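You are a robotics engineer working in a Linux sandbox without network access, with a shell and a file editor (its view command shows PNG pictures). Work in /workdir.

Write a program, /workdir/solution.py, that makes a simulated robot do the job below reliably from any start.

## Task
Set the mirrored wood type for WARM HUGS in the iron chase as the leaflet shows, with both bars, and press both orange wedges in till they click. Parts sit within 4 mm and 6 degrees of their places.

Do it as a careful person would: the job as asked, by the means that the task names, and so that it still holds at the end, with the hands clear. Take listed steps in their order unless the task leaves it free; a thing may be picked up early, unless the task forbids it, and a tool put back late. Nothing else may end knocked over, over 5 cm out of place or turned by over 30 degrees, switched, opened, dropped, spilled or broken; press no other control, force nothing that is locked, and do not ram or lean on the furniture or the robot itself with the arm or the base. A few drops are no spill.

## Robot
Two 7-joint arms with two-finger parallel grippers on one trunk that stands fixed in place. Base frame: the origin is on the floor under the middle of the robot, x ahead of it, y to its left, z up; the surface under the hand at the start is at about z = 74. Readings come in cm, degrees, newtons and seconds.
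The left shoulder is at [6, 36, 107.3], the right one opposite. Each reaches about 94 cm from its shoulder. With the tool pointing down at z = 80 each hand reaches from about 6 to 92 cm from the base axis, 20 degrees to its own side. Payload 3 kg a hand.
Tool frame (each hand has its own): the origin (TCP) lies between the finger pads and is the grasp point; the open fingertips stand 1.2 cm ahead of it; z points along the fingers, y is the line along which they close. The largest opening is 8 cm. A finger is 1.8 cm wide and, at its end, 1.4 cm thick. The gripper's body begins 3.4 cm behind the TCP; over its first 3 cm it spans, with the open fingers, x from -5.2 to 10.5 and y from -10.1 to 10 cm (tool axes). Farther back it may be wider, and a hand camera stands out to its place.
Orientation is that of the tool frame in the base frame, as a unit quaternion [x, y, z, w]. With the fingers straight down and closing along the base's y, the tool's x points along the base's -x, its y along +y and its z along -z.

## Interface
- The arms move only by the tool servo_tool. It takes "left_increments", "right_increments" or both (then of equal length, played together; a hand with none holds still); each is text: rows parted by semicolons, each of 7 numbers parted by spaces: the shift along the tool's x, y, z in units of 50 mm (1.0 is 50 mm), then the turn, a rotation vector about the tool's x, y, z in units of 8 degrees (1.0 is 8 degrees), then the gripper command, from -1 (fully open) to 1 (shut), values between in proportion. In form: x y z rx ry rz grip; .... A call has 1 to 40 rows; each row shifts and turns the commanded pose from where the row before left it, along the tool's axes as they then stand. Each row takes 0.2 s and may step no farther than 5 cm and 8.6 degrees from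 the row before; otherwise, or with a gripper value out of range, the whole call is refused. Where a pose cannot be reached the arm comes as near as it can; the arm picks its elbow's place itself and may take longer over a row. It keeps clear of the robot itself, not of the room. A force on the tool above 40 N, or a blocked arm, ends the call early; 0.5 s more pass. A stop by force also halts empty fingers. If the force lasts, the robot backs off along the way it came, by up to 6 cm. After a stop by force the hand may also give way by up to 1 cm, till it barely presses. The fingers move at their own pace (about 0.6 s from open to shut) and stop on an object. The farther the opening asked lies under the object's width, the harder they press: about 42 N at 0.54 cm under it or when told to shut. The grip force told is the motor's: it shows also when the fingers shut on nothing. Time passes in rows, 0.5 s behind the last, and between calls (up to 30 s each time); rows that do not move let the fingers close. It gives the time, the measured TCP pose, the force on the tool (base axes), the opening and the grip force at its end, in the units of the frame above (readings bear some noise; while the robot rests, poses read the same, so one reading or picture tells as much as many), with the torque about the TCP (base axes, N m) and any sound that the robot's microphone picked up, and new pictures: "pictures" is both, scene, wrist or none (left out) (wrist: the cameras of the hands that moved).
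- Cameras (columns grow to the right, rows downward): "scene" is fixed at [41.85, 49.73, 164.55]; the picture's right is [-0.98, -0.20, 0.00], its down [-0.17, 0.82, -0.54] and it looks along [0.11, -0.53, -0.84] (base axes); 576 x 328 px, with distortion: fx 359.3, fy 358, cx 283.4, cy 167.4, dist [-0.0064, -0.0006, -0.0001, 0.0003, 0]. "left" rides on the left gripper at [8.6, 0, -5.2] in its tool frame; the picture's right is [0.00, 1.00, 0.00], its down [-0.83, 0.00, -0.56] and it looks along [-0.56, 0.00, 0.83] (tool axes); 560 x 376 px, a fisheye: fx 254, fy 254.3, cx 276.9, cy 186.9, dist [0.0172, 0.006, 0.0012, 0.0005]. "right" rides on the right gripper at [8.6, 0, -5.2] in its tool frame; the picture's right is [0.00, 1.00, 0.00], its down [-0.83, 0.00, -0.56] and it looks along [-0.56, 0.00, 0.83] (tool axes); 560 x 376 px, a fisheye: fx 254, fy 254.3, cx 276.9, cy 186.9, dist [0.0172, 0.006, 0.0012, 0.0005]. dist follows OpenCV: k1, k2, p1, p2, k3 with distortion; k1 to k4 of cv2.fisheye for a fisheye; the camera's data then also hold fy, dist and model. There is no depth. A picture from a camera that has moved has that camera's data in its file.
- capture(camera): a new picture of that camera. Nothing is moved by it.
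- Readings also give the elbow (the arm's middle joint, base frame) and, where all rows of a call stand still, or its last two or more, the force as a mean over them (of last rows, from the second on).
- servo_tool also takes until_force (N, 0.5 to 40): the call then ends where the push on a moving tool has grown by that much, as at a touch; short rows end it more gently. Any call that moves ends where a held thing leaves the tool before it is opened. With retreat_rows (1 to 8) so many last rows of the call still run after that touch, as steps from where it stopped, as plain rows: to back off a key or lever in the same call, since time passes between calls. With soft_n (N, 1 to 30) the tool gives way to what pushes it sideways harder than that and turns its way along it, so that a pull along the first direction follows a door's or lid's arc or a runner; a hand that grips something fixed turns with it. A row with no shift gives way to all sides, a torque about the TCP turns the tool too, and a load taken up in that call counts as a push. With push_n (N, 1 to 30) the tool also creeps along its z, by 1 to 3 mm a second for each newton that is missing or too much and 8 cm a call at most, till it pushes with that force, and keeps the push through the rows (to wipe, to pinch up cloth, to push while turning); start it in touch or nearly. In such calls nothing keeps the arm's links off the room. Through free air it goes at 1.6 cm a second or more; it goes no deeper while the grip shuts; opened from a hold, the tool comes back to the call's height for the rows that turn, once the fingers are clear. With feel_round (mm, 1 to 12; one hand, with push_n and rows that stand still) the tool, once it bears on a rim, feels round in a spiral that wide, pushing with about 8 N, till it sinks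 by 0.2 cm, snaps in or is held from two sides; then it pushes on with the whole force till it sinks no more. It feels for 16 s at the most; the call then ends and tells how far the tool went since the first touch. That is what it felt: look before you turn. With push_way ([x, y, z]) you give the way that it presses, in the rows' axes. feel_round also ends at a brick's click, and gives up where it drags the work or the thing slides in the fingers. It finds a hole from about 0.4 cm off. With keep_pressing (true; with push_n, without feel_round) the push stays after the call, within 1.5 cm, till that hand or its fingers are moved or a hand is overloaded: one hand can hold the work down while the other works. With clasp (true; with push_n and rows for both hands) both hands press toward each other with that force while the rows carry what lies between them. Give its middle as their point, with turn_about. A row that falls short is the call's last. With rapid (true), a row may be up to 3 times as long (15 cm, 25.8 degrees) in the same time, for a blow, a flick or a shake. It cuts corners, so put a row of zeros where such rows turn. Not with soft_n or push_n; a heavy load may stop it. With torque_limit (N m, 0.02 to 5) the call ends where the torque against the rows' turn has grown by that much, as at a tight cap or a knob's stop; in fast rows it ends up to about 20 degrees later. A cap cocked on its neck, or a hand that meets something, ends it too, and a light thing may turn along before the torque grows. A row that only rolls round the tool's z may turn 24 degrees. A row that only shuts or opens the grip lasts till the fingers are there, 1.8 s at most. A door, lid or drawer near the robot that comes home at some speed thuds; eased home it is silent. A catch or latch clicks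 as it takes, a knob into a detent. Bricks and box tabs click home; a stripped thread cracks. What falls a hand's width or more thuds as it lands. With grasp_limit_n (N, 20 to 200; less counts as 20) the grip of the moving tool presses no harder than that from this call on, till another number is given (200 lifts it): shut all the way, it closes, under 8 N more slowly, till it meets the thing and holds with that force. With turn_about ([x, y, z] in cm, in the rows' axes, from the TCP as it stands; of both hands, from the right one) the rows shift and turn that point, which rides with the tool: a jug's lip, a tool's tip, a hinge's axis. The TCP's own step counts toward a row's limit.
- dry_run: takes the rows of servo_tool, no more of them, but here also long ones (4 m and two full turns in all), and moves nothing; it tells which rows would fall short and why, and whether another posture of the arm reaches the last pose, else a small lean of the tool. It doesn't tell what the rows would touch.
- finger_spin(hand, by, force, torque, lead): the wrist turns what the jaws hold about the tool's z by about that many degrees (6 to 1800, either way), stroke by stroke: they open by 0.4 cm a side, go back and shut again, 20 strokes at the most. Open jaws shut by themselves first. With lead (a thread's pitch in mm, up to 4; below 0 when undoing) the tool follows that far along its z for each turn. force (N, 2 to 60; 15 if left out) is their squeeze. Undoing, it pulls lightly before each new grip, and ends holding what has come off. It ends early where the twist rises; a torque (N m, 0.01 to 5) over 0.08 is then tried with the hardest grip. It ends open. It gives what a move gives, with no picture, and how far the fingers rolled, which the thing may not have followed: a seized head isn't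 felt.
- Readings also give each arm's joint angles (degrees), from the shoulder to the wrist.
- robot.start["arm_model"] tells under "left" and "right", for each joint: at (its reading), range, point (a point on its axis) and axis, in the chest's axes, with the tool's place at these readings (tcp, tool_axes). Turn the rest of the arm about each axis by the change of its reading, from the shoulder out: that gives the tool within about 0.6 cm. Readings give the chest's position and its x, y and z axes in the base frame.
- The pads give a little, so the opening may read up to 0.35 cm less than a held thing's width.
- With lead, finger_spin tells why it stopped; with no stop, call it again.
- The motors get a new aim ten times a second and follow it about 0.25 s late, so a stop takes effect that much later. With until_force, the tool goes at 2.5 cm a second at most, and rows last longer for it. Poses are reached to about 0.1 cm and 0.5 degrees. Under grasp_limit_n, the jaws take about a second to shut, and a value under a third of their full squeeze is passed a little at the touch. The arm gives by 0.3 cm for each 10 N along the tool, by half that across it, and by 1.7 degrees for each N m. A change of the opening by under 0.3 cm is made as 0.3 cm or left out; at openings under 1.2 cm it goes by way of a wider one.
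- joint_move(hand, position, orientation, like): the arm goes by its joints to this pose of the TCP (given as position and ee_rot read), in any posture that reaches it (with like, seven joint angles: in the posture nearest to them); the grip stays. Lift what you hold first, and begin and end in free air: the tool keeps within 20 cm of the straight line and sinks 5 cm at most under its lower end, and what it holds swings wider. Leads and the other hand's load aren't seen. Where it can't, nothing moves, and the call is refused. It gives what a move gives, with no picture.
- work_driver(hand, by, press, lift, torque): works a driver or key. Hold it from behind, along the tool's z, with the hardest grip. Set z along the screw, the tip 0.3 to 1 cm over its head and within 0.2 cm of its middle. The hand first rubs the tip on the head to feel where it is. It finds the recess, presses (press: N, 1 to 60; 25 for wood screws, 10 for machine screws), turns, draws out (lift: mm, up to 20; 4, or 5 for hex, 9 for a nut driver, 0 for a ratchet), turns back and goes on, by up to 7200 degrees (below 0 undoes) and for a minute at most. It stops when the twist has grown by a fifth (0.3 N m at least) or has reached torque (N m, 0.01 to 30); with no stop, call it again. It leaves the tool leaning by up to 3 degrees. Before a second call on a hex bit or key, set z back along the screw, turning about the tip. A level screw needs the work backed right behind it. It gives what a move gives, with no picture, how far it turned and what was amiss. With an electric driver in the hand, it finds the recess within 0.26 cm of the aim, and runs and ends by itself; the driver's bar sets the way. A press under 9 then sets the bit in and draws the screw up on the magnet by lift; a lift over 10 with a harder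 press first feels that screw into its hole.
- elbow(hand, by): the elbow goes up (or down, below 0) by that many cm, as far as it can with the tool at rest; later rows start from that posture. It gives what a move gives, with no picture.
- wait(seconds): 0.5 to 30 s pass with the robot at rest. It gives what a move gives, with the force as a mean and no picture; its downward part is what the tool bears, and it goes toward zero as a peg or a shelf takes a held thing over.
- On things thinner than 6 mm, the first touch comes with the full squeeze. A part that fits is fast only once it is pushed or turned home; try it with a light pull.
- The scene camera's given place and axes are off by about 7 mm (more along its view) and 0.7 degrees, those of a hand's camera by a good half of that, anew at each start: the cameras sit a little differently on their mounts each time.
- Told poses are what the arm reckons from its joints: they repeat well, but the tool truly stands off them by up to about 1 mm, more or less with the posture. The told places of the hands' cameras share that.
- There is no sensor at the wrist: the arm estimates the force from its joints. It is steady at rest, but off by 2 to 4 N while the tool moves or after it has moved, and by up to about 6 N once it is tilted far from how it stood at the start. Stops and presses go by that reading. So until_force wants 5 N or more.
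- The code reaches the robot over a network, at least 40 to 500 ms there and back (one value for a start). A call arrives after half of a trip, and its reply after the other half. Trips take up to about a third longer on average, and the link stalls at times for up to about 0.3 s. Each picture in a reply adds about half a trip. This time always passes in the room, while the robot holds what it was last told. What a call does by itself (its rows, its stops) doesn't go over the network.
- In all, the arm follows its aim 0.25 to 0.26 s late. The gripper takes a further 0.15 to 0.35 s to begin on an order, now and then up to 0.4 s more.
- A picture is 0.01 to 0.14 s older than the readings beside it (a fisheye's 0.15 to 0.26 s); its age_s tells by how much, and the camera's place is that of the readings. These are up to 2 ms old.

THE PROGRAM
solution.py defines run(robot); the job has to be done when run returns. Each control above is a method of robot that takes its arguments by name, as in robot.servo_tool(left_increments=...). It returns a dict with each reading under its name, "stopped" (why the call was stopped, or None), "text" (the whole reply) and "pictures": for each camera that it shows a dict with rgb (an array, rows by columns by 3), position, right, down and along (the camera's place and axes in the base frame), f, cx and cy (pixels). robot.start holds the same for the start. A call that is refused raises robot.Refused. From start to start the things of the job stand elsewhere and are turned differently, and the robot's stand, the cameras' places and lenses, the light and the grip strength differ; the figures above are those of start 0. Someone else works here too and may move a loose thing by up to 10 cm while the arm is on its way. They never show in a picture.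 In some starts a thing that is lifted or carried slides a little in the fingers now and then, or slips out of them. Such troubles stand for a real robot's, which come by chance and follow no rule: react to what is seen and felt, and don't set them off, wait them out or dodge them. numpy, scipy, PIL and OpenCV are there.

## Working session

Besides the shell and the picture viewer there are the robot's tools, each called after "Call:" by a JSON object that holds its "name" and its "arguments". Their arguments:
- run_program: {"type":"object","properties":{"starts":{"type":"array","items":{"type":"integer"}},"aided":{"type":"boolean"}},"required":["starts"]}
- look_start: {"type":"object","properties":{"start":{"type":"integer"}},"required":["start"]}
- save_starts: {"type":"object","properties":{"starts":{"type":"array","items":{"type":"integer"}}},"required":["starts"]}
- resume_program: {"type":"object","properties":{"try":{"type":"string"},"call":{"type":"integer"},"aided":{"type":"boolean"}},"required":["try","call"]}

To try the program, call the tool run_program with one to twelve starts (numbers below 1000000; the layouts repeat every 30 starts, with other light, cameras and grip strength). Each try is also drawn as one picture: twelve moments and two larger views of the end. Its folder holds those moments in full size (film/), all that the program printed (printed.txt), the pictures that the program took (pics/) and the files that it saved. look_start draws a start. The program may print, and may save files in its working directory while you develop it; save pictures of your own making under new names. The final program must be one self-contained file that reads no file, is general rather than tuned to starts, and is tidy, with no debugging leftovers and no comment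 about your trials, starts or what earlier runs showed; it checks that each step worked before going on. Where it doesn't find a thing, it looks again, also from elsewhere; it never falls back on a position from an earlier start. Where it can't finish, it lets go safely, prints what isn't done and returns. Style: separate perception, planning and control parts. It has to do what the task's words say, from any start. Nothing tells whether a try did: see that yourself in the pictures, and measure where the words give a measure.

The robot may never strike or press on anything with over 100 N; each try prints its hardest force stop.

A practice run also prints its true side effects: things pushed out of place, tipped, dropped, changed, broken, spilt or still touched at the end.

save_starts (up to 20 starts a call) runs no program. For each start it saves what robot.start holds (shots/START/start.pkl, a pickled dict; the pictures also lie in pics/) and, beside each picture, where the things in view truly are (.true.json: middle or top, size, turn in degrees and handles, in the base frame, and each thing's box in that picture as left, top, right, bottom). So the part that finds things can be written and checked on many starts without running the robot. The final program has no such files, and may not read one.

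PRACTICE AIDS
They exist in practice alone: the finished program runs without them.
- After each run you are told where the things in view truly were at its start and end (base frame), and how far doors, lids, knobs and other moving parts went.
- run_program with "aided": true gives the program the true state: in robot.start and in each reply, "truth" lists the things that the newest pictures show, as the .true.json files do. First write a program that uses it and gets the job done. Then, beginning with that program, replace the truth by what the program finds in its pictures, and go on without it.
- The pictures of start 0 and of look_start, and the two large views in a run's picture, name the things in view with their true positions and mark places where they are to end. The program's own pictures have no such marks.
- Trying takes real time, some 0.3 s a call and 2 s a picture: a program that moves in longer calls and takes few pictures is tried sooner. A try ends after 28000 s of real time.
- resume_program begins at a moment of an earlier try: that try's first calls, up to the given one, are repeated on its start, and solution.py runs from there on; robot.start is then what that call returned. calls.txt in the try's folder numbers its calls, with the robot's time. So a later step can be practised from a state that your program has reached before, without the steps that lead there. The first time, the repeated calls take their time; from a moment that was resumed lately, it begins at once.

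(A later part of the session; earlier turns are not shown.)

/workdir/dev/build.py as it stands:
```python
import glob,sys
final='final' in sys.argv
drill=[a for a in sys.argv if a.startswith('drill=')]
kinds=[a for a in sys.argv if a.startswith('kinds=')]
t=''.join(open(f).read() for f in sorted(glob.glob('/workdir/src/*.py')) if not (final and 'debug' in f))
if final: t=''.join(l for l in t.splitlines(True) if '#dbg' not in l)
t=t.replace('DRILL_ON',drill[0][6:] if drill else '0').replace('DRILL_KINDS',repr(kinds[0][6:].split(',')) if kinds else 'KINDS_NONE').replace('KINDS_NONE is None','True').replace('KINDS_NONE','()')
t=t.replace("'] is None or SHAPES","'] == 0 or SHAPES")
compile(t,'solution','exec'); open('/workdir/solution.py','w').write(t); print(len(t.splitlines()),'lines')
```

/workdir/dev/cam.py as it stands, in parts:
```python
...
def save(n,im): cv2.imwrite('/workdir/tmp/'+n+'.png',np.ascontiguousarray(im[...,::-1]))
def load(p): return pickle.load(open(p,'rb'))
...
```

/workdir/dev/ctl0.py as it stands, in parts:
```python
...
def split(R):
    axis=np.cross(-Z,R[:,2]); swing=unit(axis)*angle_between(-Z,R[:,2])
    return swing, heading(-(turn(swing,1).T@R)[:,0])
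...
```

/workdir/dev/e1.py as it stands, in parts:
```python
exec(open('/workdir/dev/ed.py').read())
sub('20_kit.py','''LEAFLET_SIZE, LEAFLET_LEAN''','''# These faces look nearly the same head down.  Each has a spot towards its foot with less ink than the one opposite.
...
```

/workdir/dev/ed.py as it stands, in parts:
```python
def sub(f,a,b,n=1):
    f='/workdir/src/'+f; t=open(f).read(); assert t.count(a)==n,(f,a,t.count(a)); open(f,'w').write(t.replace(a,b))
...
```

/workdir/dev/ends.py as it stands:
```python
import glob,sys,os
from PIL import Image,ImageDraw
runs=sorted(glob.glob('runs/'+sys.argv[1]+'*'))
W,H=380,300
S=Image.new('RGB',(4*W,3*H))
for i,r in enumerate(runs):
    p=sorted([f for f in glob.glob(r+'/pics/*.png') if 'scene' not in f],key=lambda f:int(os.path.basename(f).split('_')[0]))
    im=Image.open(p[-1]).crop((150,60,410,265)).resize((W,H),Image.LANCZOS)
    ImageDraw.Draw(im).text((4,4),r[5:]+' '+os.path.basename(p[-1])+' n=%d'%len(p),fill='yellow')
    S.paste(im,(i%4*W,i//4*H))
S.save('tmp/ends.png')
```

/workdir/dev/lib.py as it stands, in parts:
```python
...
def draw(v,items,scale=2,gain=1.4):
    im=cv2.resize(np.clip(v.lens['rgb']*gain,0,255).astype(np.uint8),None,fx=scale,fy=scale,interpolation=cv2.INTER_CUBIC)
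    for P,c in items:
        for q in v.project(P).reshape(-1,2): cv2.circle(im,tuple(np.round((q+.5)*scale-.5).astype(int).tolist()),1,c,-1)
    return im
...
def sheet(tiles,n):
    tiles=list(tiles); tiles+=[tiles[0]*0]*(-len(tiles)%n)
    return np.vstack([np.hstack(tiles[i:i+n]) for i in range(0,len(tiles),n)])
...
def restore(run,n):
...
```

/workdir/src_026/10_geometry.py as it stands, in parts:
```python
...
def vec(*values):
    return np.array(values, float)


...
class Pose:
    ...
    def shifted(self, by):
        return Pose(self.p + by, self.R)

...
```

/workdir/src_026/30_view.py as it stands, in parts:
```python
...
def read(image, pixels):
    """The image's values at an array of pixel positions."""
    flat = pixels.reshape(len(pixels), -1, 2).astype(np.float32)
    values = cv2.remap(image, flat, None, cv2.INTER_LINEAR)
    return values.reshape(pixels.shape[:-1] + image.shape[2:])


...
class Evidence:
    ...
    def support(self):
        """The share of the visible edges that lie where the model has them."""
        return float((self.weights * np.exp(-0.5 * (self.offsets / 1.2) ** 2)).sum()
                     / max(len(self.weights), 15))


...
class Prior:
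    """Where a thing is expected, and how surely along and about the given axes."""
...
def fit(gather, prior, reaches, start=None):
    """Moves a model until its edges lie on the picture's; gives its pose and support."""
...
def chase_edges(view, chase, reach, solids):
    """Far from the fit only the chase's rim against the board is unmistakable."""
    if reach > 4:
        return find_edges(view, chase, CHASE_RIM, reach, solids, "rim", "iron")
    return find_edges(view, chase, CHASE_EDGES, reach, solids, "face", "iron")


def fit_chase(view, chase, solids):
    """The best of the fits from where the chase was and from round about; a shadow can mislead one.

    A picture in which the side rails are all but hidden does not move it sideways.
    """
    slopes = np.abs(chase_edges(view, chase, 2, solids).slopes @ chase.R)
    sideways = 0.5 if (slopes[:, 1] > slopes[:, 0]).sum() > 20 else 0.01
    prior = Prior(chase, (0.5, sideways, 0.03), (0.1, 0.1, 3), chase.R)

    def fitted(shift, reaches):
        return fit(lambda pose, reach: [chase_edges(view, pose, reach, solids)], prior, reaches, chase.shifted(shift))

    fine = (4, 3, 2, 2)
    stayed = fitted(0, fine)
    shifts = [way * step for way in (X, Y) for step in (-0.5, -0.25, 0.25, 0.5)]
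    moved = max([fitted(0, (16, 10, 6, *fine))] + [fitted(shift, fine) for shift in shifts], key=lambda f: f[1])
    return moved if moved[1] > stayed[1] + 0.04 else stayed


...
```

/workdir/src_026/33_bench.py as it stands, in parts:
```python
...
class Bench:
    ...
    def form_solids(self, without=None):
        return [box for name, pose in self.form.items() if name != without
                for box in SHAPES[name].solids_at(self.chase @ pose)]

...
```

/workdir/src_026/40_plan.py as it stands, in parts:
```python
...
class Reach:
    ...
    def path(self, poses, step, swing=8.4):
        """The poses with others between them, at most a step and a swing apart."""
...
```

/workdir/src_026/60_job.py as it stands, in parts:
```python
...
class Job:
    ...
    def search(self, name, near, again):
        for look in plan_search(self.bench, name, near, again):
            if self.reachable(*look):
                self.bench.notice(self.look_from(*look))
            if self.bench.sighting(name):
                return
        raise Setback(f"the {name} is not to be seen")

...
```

Call:
{"name": "run_program", "arguments": {"starts": [99,100,102], "aided": true}}

```text
start 99: the program ran to its end; ended at 924 s after 592 calls; force stops 0; side effects: none; picture: runs/026_start99/film.png
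truly, at the start (base frame, cm): letter w block middle [71.2, 3.1, 75.8], turned -142.0 degrees; letter a block middle [71.0, 17.0, 75.8], turned -27.0 degrees; letter r block middle [48.2, -6.8, 75.8], turned -128.0 degrees; letter m block middle [38.8, 21.5, 75.8], turned -158.0 degrees; heart block middle [71.8, 25.2, 75.8], turned -60.0 degrees; brown reglet bar middle [46.6, 41.8, 75.4], turned 29.0 degrees; fir block middle [42.1, 5.7, 75.8], turned -171.0 degrees; letter h block middle [39.5, 12.8, 75.8], turned 72.0 degrees; letter u block middle [61.2, -19.0, 75.8], turned 154.0 degrees; letter g block middle [65.9, 27.9, 75.8], turned 7.0 degrees; letter s block middle [68.6, -23.6, 75.8], turned 93.0 degrees; snowflake block middle [58.2, 36.4, 75.8], turned -128.0 degrees; blue foot stick middle [50.0, -18.7, 75.4], turned -27.0 degrees; orange quoin wedge middle [46.9, 15.5, 75.3], turned 52.0 degrees; orange quoin wedge middle [50.6, -1.4, 75.3], turned -84.0 degrees; letterpress leaflet middle [88.2, -1.2, 87.3], turned -89.0 degrees
truly, at the end (base frame, cm): letter w block middle [64.2, 2.4, 76.2], turned -90.0 degrees; letter a block middle [64.2, 5.9, 76.2], turned -90.0 degrees; letter r block middle [64.2, 8.7, 76.2], turned -90.0 degrees; letter m block middle [64.2, 11.8, 76.2], turned -90.0 degrees; heart block middle [64.2, 14.7, 76.2], turned -90.0 degrees; brown reglet bar middle [61.8, 8.0, 75.8], turned -90.0 degrees; fir block middle [59.4, 1.3, 76.2], turned -90.0 degrees; letter h block middle [59.4, 3.9, 76.2], turned -90.0 degrees; letter u block middle [59.4, 6.6, 76.2], turned -90.0 degrees; letter g block middle [59.4, 9.2, 76.2], turned -90.0 degrees; letter s block middle [59.4, 11.6, 76.2], turned -90.0 degrees; snowflake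 block middle [59.4, 14.2, 76.2], turned -90.0 degrees; blue foot stick middle [56.9, 8.0, 75.8], turned -90.0 degrees; orange quoin wedge middle [55.5, 12.2, 76.0], turned 89.0 degrees; orange quoin wedge middle [55.5, 3.8, 76.0], turned 90.0 degrees
S: the S is not at its place yet
H: the H sits badly in the fingers
H: the H is not at its place yet
The form is set and locked.

start 100: the program ran to its end; ended at 1038 s after 632 calls; force stops 0; side effects: none; picture: runs/026_start100/film.png
truly, at the start (base frame, cm): letter w block middle [64.8, -17.8, 75.8], turned -128.0 degrees; letter a block middle [67.7, 31.6, 75.8], turned -109.0 degrees; letter r block middle [37.5, -18.5, 75.6], turned 178.0 degrees; letter m block middle [60.2, 34.7, 75.6], turned -55.0 degrees; heart block middle [71.5, 9.3, 75.8], turned 172.0 degrees; brown reglet bar middle [51.2, 12.1, 75.4], turned -171.0 degrees; fir block middle [58.9, -34.2, 75.8], turned -141.0 degrees; letter h block middle [53.4, 33.4, 75.8], turned -124.0 degrees; letter u block middle [70.6, 1.8, 75.8], turned 112.0 degrees; letter g block middle [74.7, 31.6, 75.5], turned -102.0 degrees; letter s block middle [74.4, -26.8, 75.6], turned 71.0 degrees; snowflake block middle [45.4, 25.0, 75.8], turned 132.0 degrees; blue foot stick middle [49.6, -33.8, 75.4], turned -97.0 degrees; orange quoin wedge middle [47.8, -8.8, 75.3], turned 168.0 degrees; orange quoin wedge middle [50.0, -19.7, 75.3], turned 84.0 degrees; green project board middle [55.8, -2.0, 74.3], turned -90.0 degrees
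truly, at the end (base frame, cm): letter w block middle [64.2, -7.6, 76.2], turned -90.0 degrees; letter a block middle [64.2, -4.0, 76.2], turned -90.0 degrees; letter r block middle [64.2, -1.2, 76.2], turned -90.0 degrees; letter m block middle [64.2, 1.9, 76.2], turned -90.0 degrees; heart block middle [64.2, 4.8, 76.2], turned -90.0 degrees; brown reglet bar middle [61.8, -1.9, 75.8], turned -90.0 degrees; fir block middle [59.4, -8.7, 76.2], turned -90.0 degrees; letter h block middle [59.4, -6.1, 76.2], turned -90.0 degrees; letter u block middle [59.4, -3.4, 76.2], turned -90.0 degrees; letter g block middle [59.4, -0.8, 76.2], turned -90.0 degrees; letter s block middle [59.4, 1.6, 76.2], turned -90.0 degrees; snowflake block middle [59.4, 4.3, 76.2], turned -90.0 degrees; blue foot stick middle [57.0, -1.9, 75.8], turned -90.0 degrees; orange quoin wedge middle [55.6, 2.3, 76.0], turned 90.0 degrees; orange quoin wedge middle [55.6, -6.1, 76.0], turned 88.0 degrees
foot stick: stopped in row 3 (right hand): the held thing left the tool; the commanded pose is now the measured one
The form is set and locked.

start 102: the program ran to its end; ended at 968 s after 638 calls; force stops 0; side effects: none; picture: runs/026_start102/film.png
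truly, at the start (base frame, cm): letter w block middle [66.1, 1.7, 75.8], turned 59.0 degrees; letter a block middle [63.5, 17.5, 75.8], turned -179.0 degrees; letter r block middle [33.5, -20.4, 75.8], turned -28.0 degrees; letter m block middle [50.1, 25.5, 75.8], turned 152.0 degrees; heart block middle [67.3, 22.7, 75.8], turned 166.0 degrees; brown reglet bar middle [41.7, 14.4, 75.4], turned -88.0 degrees; fir block middle [41.8, -29.3, 75.8], turned 38.0 degrees; letter h block middle [53.3, 16.7, 75.8], turned 127.0 degrees; letter u block middle [69.4, -24.9, 75.5], turned 153.0 degrees; letter g block middle [66.7, -8.6, 75.8], turned 106.0 degrees; letter s block middle [65.7, -19.1, 75.8], turned 124.0 degrees; snowflake block middle [67.8, 38.0, 75.8], turned 5.0 degrees; blue foot stick middle [47.7, -18.0, 75.4], turned 5.0 degrees; orange quoin wedge middle [32.7, 16.3, 75.1], turned 50.0 degrees; orange quoin wedge middle [49.4, -26.0, 75.3], turned -110.0 degrees; iron chase middle [55.3, 3.0, 75.4], turned -90.0 degrees
truly, at the end (base frame, cm): letter w block middle [59.2, -2.6, 76.2], turned -90.0 degrees; letter a block middle [59.1, 0.9, 76.2], turned -90.0 degrees; letter r block middle [59.1, 3.8, 76.2], turned -90.0 degrees; letter m block middle [59.1, 6.9, 76.2], turned -90.0 degrees; heart block middle [59.1, 9.8, 76.2], turned -90.0 degrees; brown reglet bar middle [56.7, 3.1, 75.8], turned -90.0 degrees; fir block middle [54.3, -3.6, 76.2], turned -90.0 degrees; letter h block middle [54.3, -1.1, 76.2], turned -90.0 degrees; letter u block middle [54.3, 1.6, 76.2], turned -90.0 degrees; letter g block middle [54.3, 4.2, 76.2], turned -90.0 degrees; letter s block middle [54.3, 6.6, 76.2], turned -90.0 degrees; snowflake block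 middle [54.3, 9.2, 76.2], turned -90.0 degrees; blue foot stick middle [51.9, 3.0, 75.8], turned 90.0 degrees; orange quoin wedge middle [50.5, -1.2, 76.0], turned 90.0 degrees; orange quoin wedge middle [50.5, 7.2, 76.0], turned 90.0 degrees
U: the fingers missed the U
The form is set and locked.
```

```bash
cd /workdir && for s in 99 100 102; do echo == $s; grep -v "   \. \| view \|SIGHT\|PICK\|dry" runs/026_start$s/log.txt | grep -A7 "DRILL" | cut -c1-170 | head -70; done
```

```text
== 99
 177.1 DRILL chase R
 177.9 HOLD R 0.92 [-0.04  0.05 -0.02] [ 0.2  -0.29 -0.05] vs truth [-0.04 -0.2  -0.04] yaw 0.1 tilt 1/0
 191.7 chase [-0.21 -0.15 -0.  ] -0.03 0.85
 191.7 REFOUND [ 0.03 -1.03 -0.  ] (vs truth [-0.01 -0.15 -0.47] -0.03)
 195.8 HOLD R 0.91 [-0.02  0.01 -0.  ] [ 0.1   0.11 -0.01] vs truth [-0.   -0.15 -0.08] yaw 0.2 tilt 1/1
 195.8 chase [-0.04  0.04 -0.02] 0.04 0.69
 208.2 chase [-0.    0.01  0.01] 0.03 0.81
 208.2 SET R 0.89 [-0.07 -0.05  0.  ] [ 0.11 -0.03 -0.22] vs truth [-0.02 -0.05 -0.13] yaw -0.2 tilt 0/0
--
 409.8 DRILL chase G
 410.6 HOLD G 0.88 [-0.04 -0.03 -0.02] [-0.02 -0.21 -0.02] vs truth [ 0.01 -0.19 -0.02] yaw 0.4 tilt 0/0
 424.4 chase [-0.19 -0.11  0.  ] 0.05 0.70
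 424.4 REFOUND [-0.01 -0.84  0.02] (vs truth [ 0.01 -0.11 -0.47] 0.05)
 428.6 HOLD G 0.87 [ 0.01 -0.   -0.01] [ 0.09 -0.17 -0.02] vs truth [ 0.01 -0.15 -0.03] yaw 0.4 tilt 0/0
 428.6 chase [-0.01 -0.04 -0.01] 0.19 0.80
 440.5 chase [-0.    0.04 -0.03] 0.03 0.82
 440.5 SET G 0.93 [-0.13 -0.13  0.  ] [ 0.07 -0.   -1.17] vs truth [-0.03 -0.19 -0.16] yaw -1.1 tilt 0/0
--
 490.1 DRILL chase H
 490.9 HOLD H 0.87 [-0.05  0.03  0.  ] [ 0.6   0.67 -0.35] vs truth [-0.05 -0.23 -0.09] yaw -0.0 tilt 1/2
 505.6 chase [-0.2  -0.12 -0.  ] 0.07 0.70
 505.6 REFOUND [-0.06 -1.2   0.01] (vs truth [-0.   -0.12 -0.47] 0.07)
 510.3 HOLD H 0.87 [0.01 0.04 0.49] [-0.23  2.05  0.22] vs truth [-0.03 -0.21 -0.07] yaw 0.2 tilt 3/3
 510.3 SETBACK H the H sits badly in the fingers
 511.3 HOLD H 0.89 [-0.01  0.02  0.01] [-0.13 -0.09  0.06] vs truth [-0.02 -0.22 -0.07] yaw 0.2 tilt 3/3
 538.2 HOLD H 0.86 [-0.12  0.02 -0.02] [-0.14  1.31  0.08] vs truth [-0.02 -0.15 -0.08] yaw 0.2 tilt 1/0
--
 571.1 DRILL chase fir
 571.9 HOLD fir 0.96 [-0.06  0.    0.  ] [-0.02 -0.66 -0.02] vs truth [-0.06 -0.27 -0.1 ] yaw 0.3 tilt 1/0
 587.1 chase [-0.18 -0.11 -0.  ] 0.13 0.68
 587.1 REFOUND [ 0.07 -0.99  0.03] (vs truth [ 0.02 -0.11 -0.47] 0.13)
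 591.8 HOLD fir 0.96 [-0.1   0.01  0.01] [ 0.05  0.15 -0.07] vs truth [-0.03 -0.23 -0.1 ] yaw 0.5 tilt 1/0
 591.8 chase [-0.04  0.02 -0.03] 0.17 0.90
 605.6 chase [ 0.02  0.02 -0.02] 0.07 0.88
 605.6 SET fir 0.98 [-0.01 -0.19  0.  ] [-0.   -0.01  0.52] vs truth [ 0.   -0.17 -0.17] yaw 0.6 tilt 0/0
 623.7 DRILL chase foot stick
 624.6 HOLD foot stick 0.93 [ 0.14  0.07 -0.  ] [ 0.04 -0.64 -0.  ] vs truth [ 0.04 -0.01 -0.11] yaw 0.3 tilt 1/0
 640.2 chase [-0.07  0.06  0.  ] -0.18 0.73
 640.2 REFOUND [-0.76  0.13  0.06] (vs truth [ 0.13  0.06 -0.46] -0.18)
 644.2 HOLD foot stick 0.92 [-0.03  0.   -0.  ] [-0.16 -0.3   0.12] vs truth [ 0.02 -0.   -0.06] yaw -0.0 tilt 1/0
 644.2 chase [-0.09  0.   -0.01] -0.22 0.74
 671.1 chase [ 0.1 -0.  -0. ] -0.20 0.69
 671.1 SET foot stick 0.89 [-0.08 -0.08  0.  ] [0.01 0.01 0.07] vs truth [ 0.06 -0.01 -0.03] yaw -0.1 tilt 0/0
--
 821.6 DRILL chase right wedge
 822.4 HOLD right wedge 0.78 [ 0.12  0.01 -0.12] [-0.08 -1.01  0.04] vs truth [-0.19 -0.1   0.09] yaw 0.1 tilt 1/0
 851.8 chase [-0.16 -0.13  0.  ] 0.11 0.63
 851.8 REFOUND [ 0.01 -1.08 -0.01] (vs truth [ 0.04 -0.13 -0.47] 0.11)
 855.0 HOLD right wedge 0.80 [ 0.02  0.02 -0.02] [-0.14  0.27  0.13] vs truth [-0.2  -0.08  0.08] yaw -0.0 tilt 1/1
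 855.0 chase [-0.06  0.1  -0.01] 0.25 0.71
 863.5 chase [ 0.03 -0.02 -0.  ] 0.15 0.76
 863.5 SET right wedge 0.75 [0.05 0.15 0.05] [ 0.59 -3.98  0.74] vs truth [ 0.07 -0.07 -0.14] yaw 0.9 tilt 4/0
== 100
 222.0 DRILL chase R
 222.9 HOLD R 0.84 [ 0.04 -0.04 -0.07] [ 0.24  1.95 -0.13] vs truth [0.02 0.01 0.08] yaw -0.1 tilt 2/1
 237.9 chase [-0.14 -0.08 -0.02] -0.19 0.89
 237.9 REFOUND [ 0.05 -1.03 -0.02] (vs truth [ 0.06 -0.08 -0.45] -0.19)
 242.1 HOLD R 0.87 [ 0.02  0.   -0.  ] [ 0.2   0.08 -0.05] vs truth [ 0.04 -0.05  0.04] yaw -0.1 tilt 2/1
 242.1 chase [-0.02  0.09  0.02] -0.26 0.86
 254.9 chase [-0.02 -0.02 -0.01] -0.22 0.87
 254.9 SET R 0.98 [-0.12  0.06  0.  ] [-0.04 -0.08 -0.13] vs truth [ 0.    0.04 -0.1 ] yaw -0.4 tilt 0/0
--
 518.1 DRILL chase G
 519.0 HOLD G 0.86 [ 0.01  0.01 -0.04] [-0.34 -0.32  0.14] vs truth [ 0.04 -0.06 -0.01] yaw -0.5 tilt 1/1
 534.6 chase [-0.14 -0.02 -0.04] 0.74 0.86
 534.6 REFOUND [ 0.03 -1.04 -0.02] (vs truth [ 0.06 -0.02 -0.47] 0.74)
 538.8 HOLD G 0.83 [-0.01  0.01  0.24] [ 0.17  0.1  -0.07] vs truth [-0.03 -0.05  0.05] yaw -0.4 tilt 0/0
 538.8 chase [-0.05 -0.01  0.03] -0.28 0.86
 551.1 chase [0.03 0.03 0.01] -0.05 0.90
 551.1 SET G 0.96 [-0.08 -0.11 -0.  ] [ 0.04 -0.07  0.48] vs truth [-0.03 -0.06 -0.08] yaw 0.4 tilt 0/0
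--
 627.4 DRILL chase H
 628.3 HOLD H 0.85 [-0.01 -0.01 -0.05] [-0.09  0.46 -0.05] vs truth [ 0.01 -0.04  0.05] yaw 0.4 tilt 1/1
 643.8 chase [-0.61 -0.1  -0.02] -0.06 0.85
 643.8 REFOUND [ 0.03 -1.17  0.01] (vs truth [ 0.09 -0.1  -0.45] -0.06)
 648.7 HOLD H 0.86 [-0.01 -0.02 -0.  ] [-0.1   0.28 -0.02] vs truth [-0.02 -0.05  0.04] yaw 0.0 tilt 1/1
 648.7 chase [-0.06  0.    0.01] -0.17 0.90
 661.0 chase [ 0.06  0.07 -0.01] -0.07 0.90
 661.0 SET H 0.86 [-0.1  -0.14  0.  ] [-0.05 -0.02 -2.09] vs truth [ 0.07 -0.03 -0.11] yaw -0.2 tilt 0/0
 678.7 DRILL chase fir
 679.6 HOLD fir 0.69 [ 0.   -0.02 -0.02] [-0.05  1.35  0.01] vs truth [ 0.04 -0.    0.01] yaw -0.1 tilt 1/0
 695.2 chase [-0.13 -0.06 -0.02] -0.18 0.78
 695.2 REFOUND [-0.01 -1.03  0.  ] (vs truth [ 0.07 -0.06 -0.46] -0.18)
 700.1 HOLD fir 0.75 [0.01 0.   0.01] [0.03 0.11 0.06] vs truth [-0.01  0.03 -0.06] yaw -0.3 tilt 2/0
 700.1 chase [0.02 0.09 0.02] -0.22 0.86
 714.7 chase [ 0.03  0.02 -0.01] -0.25 0.83
 714.7 SET fir 0.92 [-0.06 -0.12  0.  ] [-0.03 -0.04 -1.71] vs truth [ 0.03  0.03 -0.1 ] yaw -1.0 tilt 0/0
--
 755.5 DRILL chase foot stick
 756.4 HOLD foot stick 0.90 [-0.02 -0.    0.01] [-0.08 -0.42  0.  ] vs truth [ 0.01  0.03 -0.08] yaw -0.4 tilt 0/0
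 773.1 chase [-0.59 -0.02 -0.01] -0.04 0.77
 773.1 REFOUND [-0.91 -0.06  0.  ] (vs truth [ 0.11 -0.02 -0.45] -0.04)
 777.4 HOLD foot stick 0.90 [-0.02 -0.02 -0.  ] [-0.17 -0.65  0.14] vs truth [-0.02  0.01 -0.12] yaw -0.4 tilt 1/0
 777.4 chase [-0.01 -0.01 -0.02] -0.41 0.65
 805.5 chase [-0.03  0.05  0.01] -0.14 0.75
 805.5 SET foot stick 0.85 [-0.01 -0.04  0.01] [-0.02 -0.07 -0.01] vs truth [ 0.06 -0.01  0.01] yaw -0.2 tilt 0/0
--
 925.8 DRILL chase right wedge
 926.7 HOLD right wedge 0.83 [ 0.08 -0.03 -0.08] [-0.05 -0.33  0.08] vs truth [-0.07 -0.02  0.07] yaw 0.3 tilt 0/0
 957.1 chase [-0.62 -0.05 -0.02] -0.23 0.83
 957.1 REFOUND [-0.01 -1.03  0.01] (vs truth [-0.02 -0.05 -0.45] -0.23)
 960.2 HOLD right wedge 0.85 [ 0.05 -0.03  0.01] [-0.17 -0.1   0.13] vs truth [-0.1  -0.01  0.03] yaw -0.2 tilt 0/1
 960.2 chase [ 0.    0.11 -0.01] -0.14 0.74
 968.8 chase [0.01 0.03 0.01] -0.16 0.77
 968.8 SET right wedge 0.73 [ 0.06 -0.03  0.  ] [ 0.02  0.02 -1.86] vs truth [ 0.13  0.01 -0.14] yaw -0.0 tilt 0/0
== 102
 221.0 DRILL chase R
 221.8 HOLD R 0.96 [ 0.12  0.06 -0.13] [ 0.29 -0.9  -0.06] vs truth [-0.06  0.04  0.01] yaw 0.2 tilt 1/1
 235.1 chase [-0.21 -0.04 -0.02] -0.04 0.87
 235.1 REFOUND [ 0.01 -1.03 -0.02] (vs truth [-0.01 -0.04 -0.44] -0.04)
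 239.2 HOLD R 0.95 [-0.01 -0.01 -0.01] [ 0.06  0.03 -0.02] vs truth [-0.11 -0.02  0.05] yaw -0.1 tilt 1/1
 239.2 chase [-0.1   0.04 -0.01] -0.15 0.82
 250.9 chase [ 0.01  0.01 -0.  ] -0.09 0.86
 250.9 SET R 0.99 [-0.05  0.07 -0.  ] [-0.18 -0.03  0.46] vs truth [-0.05  0.06 -0.1 ] yaw 0.4 tilt 0/0
--
 432.4 DRILL chase G
 433.2 HOLD G 0.96 [-0.06  0.07 -0.04] [ 0.23  0.39 -0.05] vs truth [-0.02  0.07 -0.03] yaw -0.1 tilt 1/1
 446.6 chase [-0.22  0.04 -0.01] -0.10 0.78
 446.6 REFOUND [ 0.08 -1.07  0.03] (vs truth [-0.02 -0.06 -0.43] -0.10)
 450.5 HOLD G 0.96 [ 0.03 -0.    0.32] [0.06 0.09 0.01] vs truth [-0.08  0.08  0.06] yaw -0.5 tilt 1/1
 450.5 chase [-0.06 -0.05 -0.03] -0.11 0.84
 462.3 chase [ 0.   -0.    0.01] -0.14 0.83
 462.3 SET G 0.99 [-0.04  0.08 -0.01] [-0.14 -0.04  0.28] vs truth [-0.11  0.11 -0.1 ] yaw 0.1 tilt 0/0
--
 528.0 DRILL chase H
 528.8 HOLD H 0.77 [ 0.    0.05 -0.09] [-0.01  0.17 -0.04] vs truth [-0.06 -0.05  0.04] yaw -0.3 tilt 0/0
 542.8 chase [-0.2   0.09 -0.  ] -0.07 0.77
 542.8 REFOUND [ 0.08 -1.02  0.03] (vs truth [ 0.   -0.01 -0.42] -0.07)
 547.4 HOLD H 0.77 [-0.   -0.    0.01] [-0.01 -0.02 -0.09] vs truth [-0.14 -0.02  0.03] yaw 0.2 tilt 0/0
 547.4 chase [-0.1  -0.03 -0.02] 0.17 0.90
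 558.5 chase [ 0.01 -0.    0.  ] -0.09 0.87
 558.5 SET H 0.95 [-0.1   0.01  0.01] [-0.18 -0.08 -0.33] vs truth [-0.08  0.01 -0.09] yaw -0.4 tilt 0/0
--
 599.0 DRILL chase fir
 599.7 HOLD fir 0.86 [ 0.03  0.03 -0.05] [-0.04  0.72  0.14] vs truth [-0.11  0.04  0.03] yaw 0.1 tilt 1/0
 614.1 chase [-0.22  0.08 -0.01] -0.10 0.75
 614.1 REFOUND [ 0.06 -0.97  0.01] (vs truth [-0.02 -0.02 -0.43] -0.10)
 618.7 HOLD fir 0.86 [-0.05  0.05  0.04] [0.03 0.01 0.1 ] vs truth [-0.07  0.02 -0.07] yaw 0.3 tilt 1/0
 618.7 chase [-0.07 -0.04 -0.01] -0.07 0.91
 631.8 chase [0.04 0.01 0.  ] -0.14 0.88
 631.8 SET fir 0.90 [-0.04 -0.01  0.02] [-0.16 -0.06  0.36] vs truth [-0.1   0.04 -0.09] yaw -0.8 tilt 0/0
 645.5 DRILL chase foot stick
 646.3 HOLD foot stick 0.86 [-0.04  0.07  0.  ] [-0.08 -0.65  0.05] vs truth [-0.14 -0.   -0.1 ] yaw -0.4 tilt 1/0
 661.3 chase [-0.17  0.07 -0.01] -0.07 0.79
 661.3 REFOUND [-0.83  0.03  0.01] (vs truth [ 0.03 -0.03 -0.43] -0.07)
 665.3 HOLD foot stick 0.88 [ 0.05 -0.01  0.01] [-0.1  -0.48  0.13] vs truth [-0.14  0.   -0.02] yaw -0.5 tilt 1/0
 665.3 chase [-0.1  -0.02 -0.02] -0.12 0.70
 691.5 chase [ 0.08  0.04 -0.01] -0.07 0.72
 691.5 SET foot stick 0.86 [-0.06 -0.05  0.  ] [-0.03 -0.    0.11] vs truth [-0.06  0.05 -0.  ] yaw 0.0 tilt 0/0
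--
 872.8 DRILL chase right wedge
 873.6 HOLD right wedge 0.77 [-0.03  0.04 -0.04] [ 0.01  0.35 -0.04] vs truth [-0.03 -0.02  0.  ] yaw 0.2 tilt 0/0
 901.4 chase [-0.2   0.08 -0.01] -0.02 0.70
 901.4 REFOUND [-0.02 -0.93  0.03] (vs truth [ 0.   -0.02 -0.43] -0.02)
 904.2 HOLD right wedge 0.78 [ 0.03 -0.01 -0.02] [ 0.05 -0.04 -0.03] vs truth [-0.01 -0.04  0.06] yaw 0.4 tilt 0/0
 904.2 chase [ 0.11  0.02 -0.01] 0.48 0.71
 912.1 chase [-0.03 -0.02 -0.02] 0.10 0.80
 912.1 SET right wedge 0.81 [0.02 0.1  0.04] [ 0.46 -2.78  0.34] vs truth [ 0.11  0.03 -0.11] yaw 0.5 tilt 3/0
```

```bash
cd /workdir && grep -v "   \. \| view \|dry" runs/026_start99/log.txt | cut -c1-190 | awk '$1<140 || ($1>335 && $1<412) || ($1>530 && $1<572)'; for s in 100 102; do grep calibrated runs/026_start$s/log.txt; done
```

```text
  49.8 calibrated left [60.26  7.87 74.93] 0.86 [-0.53 -0.08 -0.61] [-0.1  -0.29  0.01]
  76.8 calibrated right [60.31  8.04 74.93] 0.87 [ 0.18 -0.52 -0.88] [-0.18  0.18  0.15]
 102.7 BENCH [55.75  7.75 74.23] [35.  72.   0.6] [60.31  8.04 74.93] [('R', 0.91), ('right wedge', 0.87), ('foot stick', 0.98), ('S', 0.9), ('U', 0.89), ('W', 0.86), ('H', 0.91), ('left wed
 115.2 SIGHT heart 1.03 15.01 [71.81 25.04 75.58] -59.81 0.01 vs truth [ 0.01 -0.16 -0.12] yaw 0.2 tilt 0/0 [1.03, 0.81, 0.78]
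 115.2 PICK heart left set [71.81 25.04 77.03] ([-0.01 -0.    0.  ] -59.81) 0.06
 124.0 HOLD heart 0.98 [-0.05  0.03  0.02] [ 0.08  0.24 -0.01] vs truth [-0.07 -0.27 -0.13] yaw 0.1 tilt 0/0
 124.0 chase [-0.04 -0.18  0.  ] 0.06 0.84
 136.3 chase [ 0.    0.01 -0.01] 0.05 0.87
 136.3 SET heart 0.99 [-0.06 -0.24  0.01] [ 0.06 -0.03 -0.88] vs truth [ 0.01 -0.07 -0.12] yaw 0.2 tilt 0/0
 341.0 chase [-0.01  0.01  0.01] -0.05 0.80
 341.0 SET snowflake 0.93 [-0.12 -0.16  0.01] [ 0.17 -0.01  0.7 ] vs truth [-0.02 -0.08 -0.14] yaw -0.4 tilt 0/0
 348.4 SIGHT S 1.01 14.64 [ 68.62 -23.53  75.58] 92.41 0.01 vs truth [ 0.02  0.07 -0.12] yaw -0.6 tilt 0/0 [1.01, 0.98]
 348.4 PICK S right set [ 68.62 -23.53  77.18] ([-0. -0.  0.] -87.59) 6.03
 366.5 HOLD S 0.97 [-0.11  0.02 -0.07] [-0.06  1.12  0.14] vs truth [ 0.03  0.01 -0.05] yaw -0.7 tilt 1/0
 366.5 chase [0.01 0.   0.  ] -0.22 0.88
 378.0 chase [ 0.   -0.98  0.02] -0.29 0.91
 378.0 SET S 0.24 [-0.07  0.04  0.01] [0.09 0.01 6.14] vs truth [ 0.06 -0.9  -0.12] yaw 5.8 tilt 0/0
 378.0 SETBACK S the S is not at its place yet
 389.9 SIGHT S 0.96 14.59 [59.15 11.28 75.98] -89.67 0.01 vs truth [-0.05 -0.12 -0.12] yaw 0.3 tilt 0/0 [0.96, 0.91]
 392.7 chase [ 0.01  0.83 -0.02] 0.08 0.61
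 392.7 SET S 0.96 [-0.14 -0.04  0.  ] [ 0.04  0.02 -0.27] vs truth [-0.03 -0.17 -0.14] yaw -0.2 tilt 0/0
 398.2 SIGHT G 0.99 14.93 [65.93 27.79 75.58] 7.17 0.01 vs truth [ 0.03 -0.11 -0.12] yaw 0.2 tilt 0/0 [0.99]
 398.2 PICK G left set [65.93 27.79 77.18] ([-0.01 -0.    0.  ] 7.17) 0.19
 409.8 DRILL chase G
 410.6 HOLD G 0.88 [-0.04 -0.03 -0.02] [-0.02 -0.21 -0.02] vs truth [ 0.01 -0.19 -0.02] yaw 0.4 tilt 0/0
 538.2 HOLD H 0.86 [-0.12  0.02 -0.02] [-0.14  1.31  0.08] vs truth [-0.02 -0.15 -0.08] yaw 0.2 tilt 1/0
 538.2 chase [-0.    0.   -0.02] 0.10 0.89
 550.2 chase [-0.04  0.01 -0.01] 0.12 0.85
 550.2 SET H 0.83 [-0.06 -0.14  0.18] [-8.51  1.18 -0.76] vs truth [-0.1  -0.3   0.03] yaw -0.6 tilt 9/0
 550.2 SETBACK H the H is not at its place yet
 555.0 SIGHT H 0.91 14.42 [59.27  3.72 75.95] -89.54 0.01 vs truth [-0.03 -0.18 -0.15] yaw 0.5 tilt 0/0 [0.91, 0.9]
 560.7 SIGHT fir 0.96 14.99 [42.03  5.57 75.58] -170.23 0.01 vs truth [-0.07 -0.13 -0.12] yaw 0.8 tilt 0/0 [0.96]
 560.7 PICK fir left set [42.03  5.57 77.18] ([-0.    0.01  0.  ] -170.23) 0.16
 571.1 DRILL chase fir
 571.9 HOLD fir 0.96 [-0.06  0.    0.  ] [-0.02 -0.66 -0.02] vs truth [-0.06 -0.27 -0.1 ] yaw 0.3 tilt 1/0
  49.5 calibrated right [60.33 -2.04 74.97] 0.86 [ 0.14  0.1  -0.6 ] [-0.69 -0.05 -0.34]
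  77.7 calibrated left [60.31 -2.03 74.97] 0.89 [ 0.22  0.06 -0.44] [ 0.07 -0.25 -0.22]
  48.5 calibrated left [55.26  2.99 74.98] 0.89 [ 0.06 -0.37 -0.7 ] [ 0.11  0.53 -0.26]
  74.0 calibrated right [55.21  3.02 74.98] 0.86 [-0.04 -0.23  0.08] [-0.27 -0.29 -0.19]
```

```bash
cd /workdir && python dev/ends.py 026
```

```text
(no output)
```

```bash
cd /workdir && grep -n " view " runs/026_start99/log.txt | awk '$2>360 && $2<400'; sed -n 95,122p src/22_shapes.py; cat src/20_kit.py
```

```text
312: 366.5 view 52 right
323: 378.0 view 53 right
333: 389.9 view 54 left
337: 392.7 view 55 left
342: 398.2 view 56 left
            left -= width
        places[bar] = Pose((head - DEPTH - BAR[1] / 2, 0, BAR[2] / 2), upright)
        head -= DEPTH + BAR[1]
    for name, y in zip(WEDGES, (np.mean(RIBS[2:]), np.mean(RIBS[:2]))):
        places[name] = Pose(((head - INNER[0]) / 2, y, WEDGE.size[2] / 2), upright)
    return places


def chase_model():
    """The solids of the chase and the upper edges of its rails."""
    (ix, iy), (ox, oy) = INNER, OUTER
    solids = [span((-ox, ox), (-oy, oy), (-BED, 0))]
    solids += [span((-ix, 0.6 - ix), (y - 0.25, y + 0.25), (0, RAIL)) for y in RIBS]
    edges = []
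    for s in (-1, 1):
        solids += [span((s * ix, s * ox), (-oy, oy), (0, RAIL)),
                   span((-ox, ox), (s * iy, s * oy), (0, RAIL))]
        for x, y, out in ((ox, oy, s), (ix, iy, -s)):
            edges += [edge_samples((s * x, -y, RAIL), (s * x, y, RAIL), Z, out * X, 0.4),
                      edge_samples((-x, s * y, RAIL), (x, s * y, RAIL), Z, out * Y, 0.4)]
    return solids, np.vstack(edges)


PLACES = lay_out_form()
CHASE_SOLIDS, CHASE_EDGES = chase_model()

PALM = span((-2.3, 2.3), (-10.2, 10.2), (-11, -3.4))
HAND_BODY = [PALM,
# =============================================================================
# The kit and the form on the leaflet
#
# A part's x is its width or length, its y points to the head of the form and its z up.
# The chase's origin is the middle of its bed; its x points to the head rail.
# =============================================================================

DEPTH, BODY, RELIEF = 3.6, 2.1, 0.2
BAR = (15.4, 1.2, 1.7)
RAIL, BED, BOARD = 1.2, 0.4, 0.6
TABLE_HEIGHT = 74.0  # roughly, until it has been felt
INNER, OUTER = (5.6, 7.8), (6.9, 9.1)
RIBS = (-6.4, -2.1, 2.1, 6.4)

# The rows from left to right, as the type lies mirrored in the chase, with their widths.
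FIRST_ROW = {"heart": 2.2, "M": 3.6, "R": 2.6, "A": 3.0, "W": 4.0}
SECOND_ROW = {"snowflake": 3.2, "S": 2.1, "G": 2.7, "U": 2.5, "H": 2.9, "fir": 2.0}

# These faces look nearly the same head down.  Each has a spot towards its foot with less ink than the one opposite.
BARE_SPOTS = {"H": (0, -0.3), "snowflake": (-1.13, -0.72)}

LEAFLET_SIZE, LEAFLET_LEAN = (42.0, 31.0), 31.0
LEAFLET_PANEL = (8.6, 6.2)
LEAFLET_PANELS = [(14.7, 19.2), (4.7, 19.2), (-5.2, 19.2), (-15.4, 19.2),
                  (14.7, 5.9), (4.7, 5.9), (-5.2, 7.2), (-15.4, 6.5)]
```

```bash
cd /workdir && cat > tmp/t.py <<'EOF'
exec(open('/workdir/dev/lib.py').read())
tiles=[]
for n in (52,53):
    v,B=restore('026_start99',n)
    sol=B.form_solids()+v.load
    c,s=fit_chase(v,B.chase,sol)
    for ch in (B.chase,c):
        e=chase_edges(v,ch,2,sol); loc=np.abs(e.slopes@ch.R)[:,:2]; ax=loc.argmax(1); good=e.weights*np.exp(-0.5*(e.offsets/1.2)**2)
        print(n,ch.p,e.support(),[(ax==k).sum() for k in (0,1)],[good[ax==k].sum().round(1) for k in (0,1)])
        tiles.append(draw(v,[(e.points[good>0.5],(0,255,0)),(e.points[good<=0.5],(255,0,0))],scale=2,gain=1.3))
save('a',sheet(tiles[2:],1))
EOF
python tmp/t.py
```

```text
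52 [60.3   7.88 74.91] 0.8581683641899072 [np.int64(125), np.int64(16)] [np.float64(117.7), np.float64(3.3)]
52 [60.31  7.88 74.91] 0.8756403775599221 [np.int64(124), np.int64(15)] [np.float64(119.4), np.float64(2.3)]
53 [60.31  7.88 74.91] 0.7700761080921936 [np.int64(126), np.int64(45)] [np.float64(120.3), np.float64(11.4)]
53 [60.31  6.9  74.93] 0.9091804488130629 [np.int64(120), np.int64(18)] [np.float64(114.7), np.float64(10.7)]
```

View /workdir/tmp/a.png

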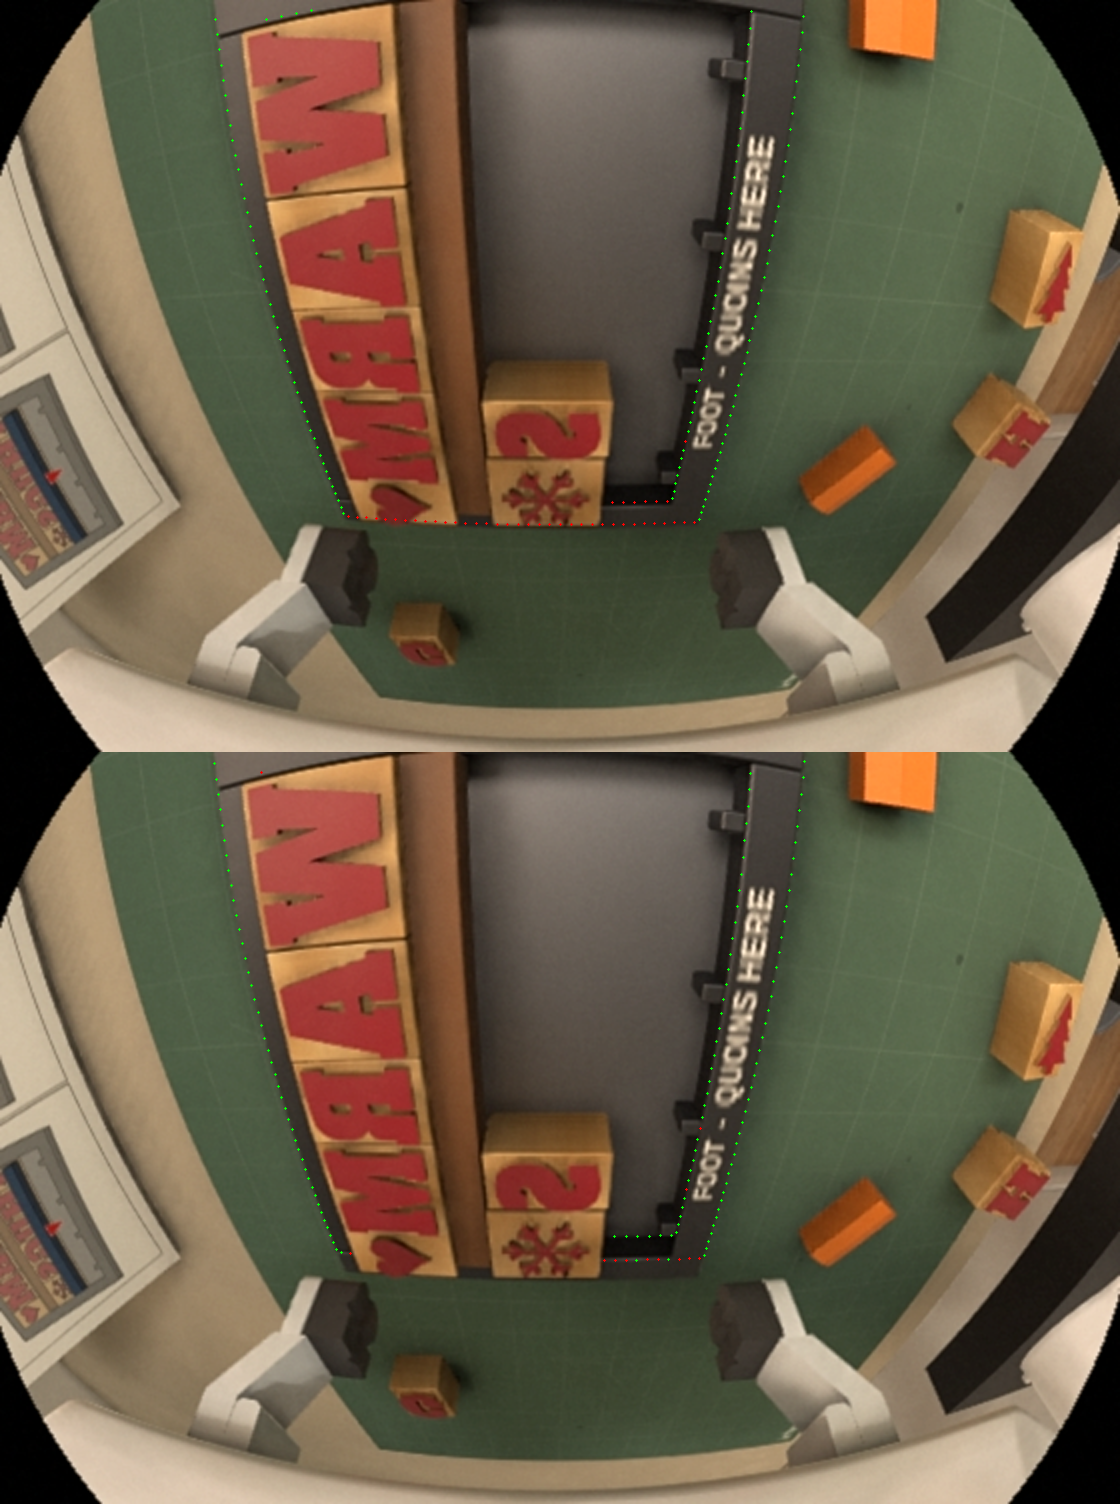

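```bash
cd /workdir && cat > dev/chase_var.py <<'EOF'
exec(open('/workdir/dev/lib.py').read())
import re,multiprocessing as mp
def cands(view,chase,solids):
    slopes = np.abs(chase_edges(view, chase, 2, solids).slopes @ chase.R)
    ny=(slopes[:, 1] > slopes[:, 0]).sum()
    prior = Prior(chase, (0.5, 0.5 if ny>20 else 0.01, 0.03), (0.1, 0.1, 3), chase.R)
    def fitted(shift, reaches):
        p,s=fit(lambda pose, reach: [chase_edges(view, pose, reach, solids)], prior, reaches, chase.shifted(shift))
        e=chase_edges(view,p,2,solids); ax=np.abs(e.slopes@p.R)[:,:2].argmax(1); good=e.weights*np.exp(-0.5*(e.offsets/1.2)**2)
        return (*p.p[:2],s,*[(ax==k).sum() for k in (0,1)],*[good[ax==k].sum() for k in (0,1)])
    fine=(4,3,2,2)
    return np.array([fitted(0,fine),fitted(0,(16,10,6,*fine))]+[fitted(way*step,fine) for way in (X,Y) for step in (-0.5,-0.25,0.25,0.5)]),ny
def work(run):
    L=open(f'/workdir/runs/{run}/log.txt').read().split('\n'); out=[]; n=None; rng=np.random.default_rng(len(L))
    for l in L:
        m=re.search(r' view (\d+) ',l)
        if m: n=int(m.group(1))
        if re.search(r'^ *[\d.]+ chase ',l) and n:
            v,B=restore(run,n)
            t=[t for t in (v.truth or []) if 'chase' in t['name']]
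            if B is None or not t: continue
            T=np.array(t[0]['centre'][:2])
            if np.abs(B.chase.p[:2]-T).max()>0.3: continue
            c0=B.chase
            for shift in (vec(0,0,0),[X,Y][rng.integers(2)]*rng.choice([-1,1])*rng.choice([0.35,0.6,1.0])):
                B.chase=c0.shifted(shift)
                C,ny=cands(v,B.chase,B.form_solids()+v.load); C[:,:2]-=T
                out.append((run,n,shift,ny,C))
    return out
if __name__=='__main__':
    runs=sorted(os.path.basename(r) for p in sys.argv[1:] for r in glob.glob('/workdir/runs/'+p))
    with mp.Pool(2) as P: R=sum(P.map(work,runs,1),[])
    pickle.dump(R,open('/workdir/tmp/chase_var.pkl','wb')); print(len(R))
EOF
time OMP_NUM_THREADS=1 python dev/chase_var.py '026*' '025*' '022*' '021*' '020*' '019*'
cat > tmp/q.py <<'EOF'
import pickle,numpy as np
np.set_printoptions(suppress=True,linewidth=200,precision=2)
R=pickle.load(open('tmp/chase_var.pkl','rb'))
def old(C):
    i=1+C[1:,2].argmax(); return i if C[i,2]>C[0,2]+0.04 else 0
def count(m):
    def f(C):
        g=C[:,5]+C[:,6]; i=1+g[1:].argmax(); return i if g[i]>g[0]+m else 0
    return f
def both(m):
    def f(C):
        g=C[:,5]+C[:,6]; s=np.where(g>g[0]+m,C[:,2],0); i=s.argmax(); return i if s[i]>C[0,2]+0.04 else 0
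    return f
for name,f in [('old',old)]+[(f'count{m}',count(m)) for m in (4,8,12)]+[(f'both{m}',both(m)) for m in (0,4,8)]:
    line=name
    for sel in (lambda s:not s.any(),lambda s:s[0]!=0,lambda s:s[1]!=0):
        E=np.array([np.abs(r[4][f(r[4]),:2]).max() for r in R if sel(r[2]) and (r[3]>20 or r[2][1]==0)])
        line+='   n %d >.2: %d >.3: %d >.5: %d'%(len(E),(E>.2).sum(),(E>.3).sum(),(E>.5).sum())
    print(line)
EOF
python tmp/q.py
```

```text
2270
old   n 1135 >.2: 4 >.3: 1 >.5: 1   n 555 >.2: 48 >.3: 40 >.5: 30   n 537 >.2: 67 >.3: 59 >.5: 45
count4   n 1135 >.2: 3 >.3: 0 >.5: 0   n 555 >.2: 51 >.3: 40 >.5: 25   n 537 >.2: 45 >.3: 35 >.5: 20
count8   n 1135 >.2: 3 >.3: 0 >.5: 0   n 555 >.2: 52 >.3: 41 >.5: 30   n 537 >.2: 46 >.3: 37 >.5: 23
count12   n 1135 >.2: 3 >.3: 0 >.5: 0   n 555 >.2: 52 >.3: 44 >.5: 35   n 537 >.2: 50 >.3: 42 >.5: 30
both0   n 1135 >.2: 3 >.3: 0 >.5: 0   n 555 >.2: 48 >.3: 40 >.5: 30   n 537 >.2: 66 >.3: 58 >.5: 44
both4   n 1135 >.2: 3 >.3: 0 >.5: 0   n 555 >.2: 51 >.3: 43 >.5: 33   n 537 >.2: 62 >.3: 54 >.5: 41
both8   n 1135 >.2: 3 >.3: 0 >.5: 0   n 555 >.2: 52 >.3: 44 >.5: 35   n 537 >.2: 61 >.3: 53 >.5: 41
real	2m30.576s
user	4m50.193s
sys	0m0.721s
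```

```bash
cd /workdir && cat > tmp/e.py <<'EOF'
exec(open('dev/ed.py').read())
sub('30_view.py','''    fine = (4, 3, 2, 2)
    stayed = fitted(0, fine)
    shifts = [way * step for way in (X, Y) for step in (-0.5, -0.25, 0.25, 0.5)]
    moved = max([fitted(0, (16, 10, 6, *fine))] + [fitted(shift, fine) for shift in shifts], key=lambda f: f[1])
    return moved if moved[1] > stayed[1] + 0.04 else stayed
''','''    def matched_points(result):
        pose, support = result
        return support * len(chase_edges(view, pose, 2, solids).points)

    fine = (4, 3, 2, 2)
    stayed = fitted(0, fine)
    shifts = [way * step for way in (X, Y) for step in (-0.5, -0.25, 0.25, 0.5)]
    moved = max([fitted(0, (16, 10, 6, *fine))] + [fitted(shift, fine) for shift in shifts], key=matched_points)
    return moved if matched_points(moved) > matched_points(stayed) + 6 else stayed
''')
EOF
python tmp/e.py && python tmp/t.py && python dev/build.py final && python dev/lint.py; cp solution.py solution_027_final.py; rm -rf src_026; cp -r src src_027; grep -n "dbg\|DRILL\|note(\|log_\|truth\|open(" solution.py | head
```

```text
52 [60.3   7.88 74.91] 0.8581683641899072 [np.int64(125), np.int64(16)] [np.float64(117.7), np.float64(3.3)]
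52 [60.31  7.88 74.91] 0.8756403775599221 [np.int64(124), np.int64(15)] [np.float64(119.4), np.float64(2.3)]
53 [60.31  7.88 74.91] 0.7700761080921936 [np.int64(126), np.int64(45)] [np.float64(120.3), np.float64(11.4)]
53 [60.32  8.06 74.93] 0.8418687263225576 [np.int64(127), np.int64(42)] [np.float64(122.3), np.float64(20.0)]
2251 lines
unused def run
unused def __matmul__
unused def __call__
unused local moving_picks bench
longest 124 0
```

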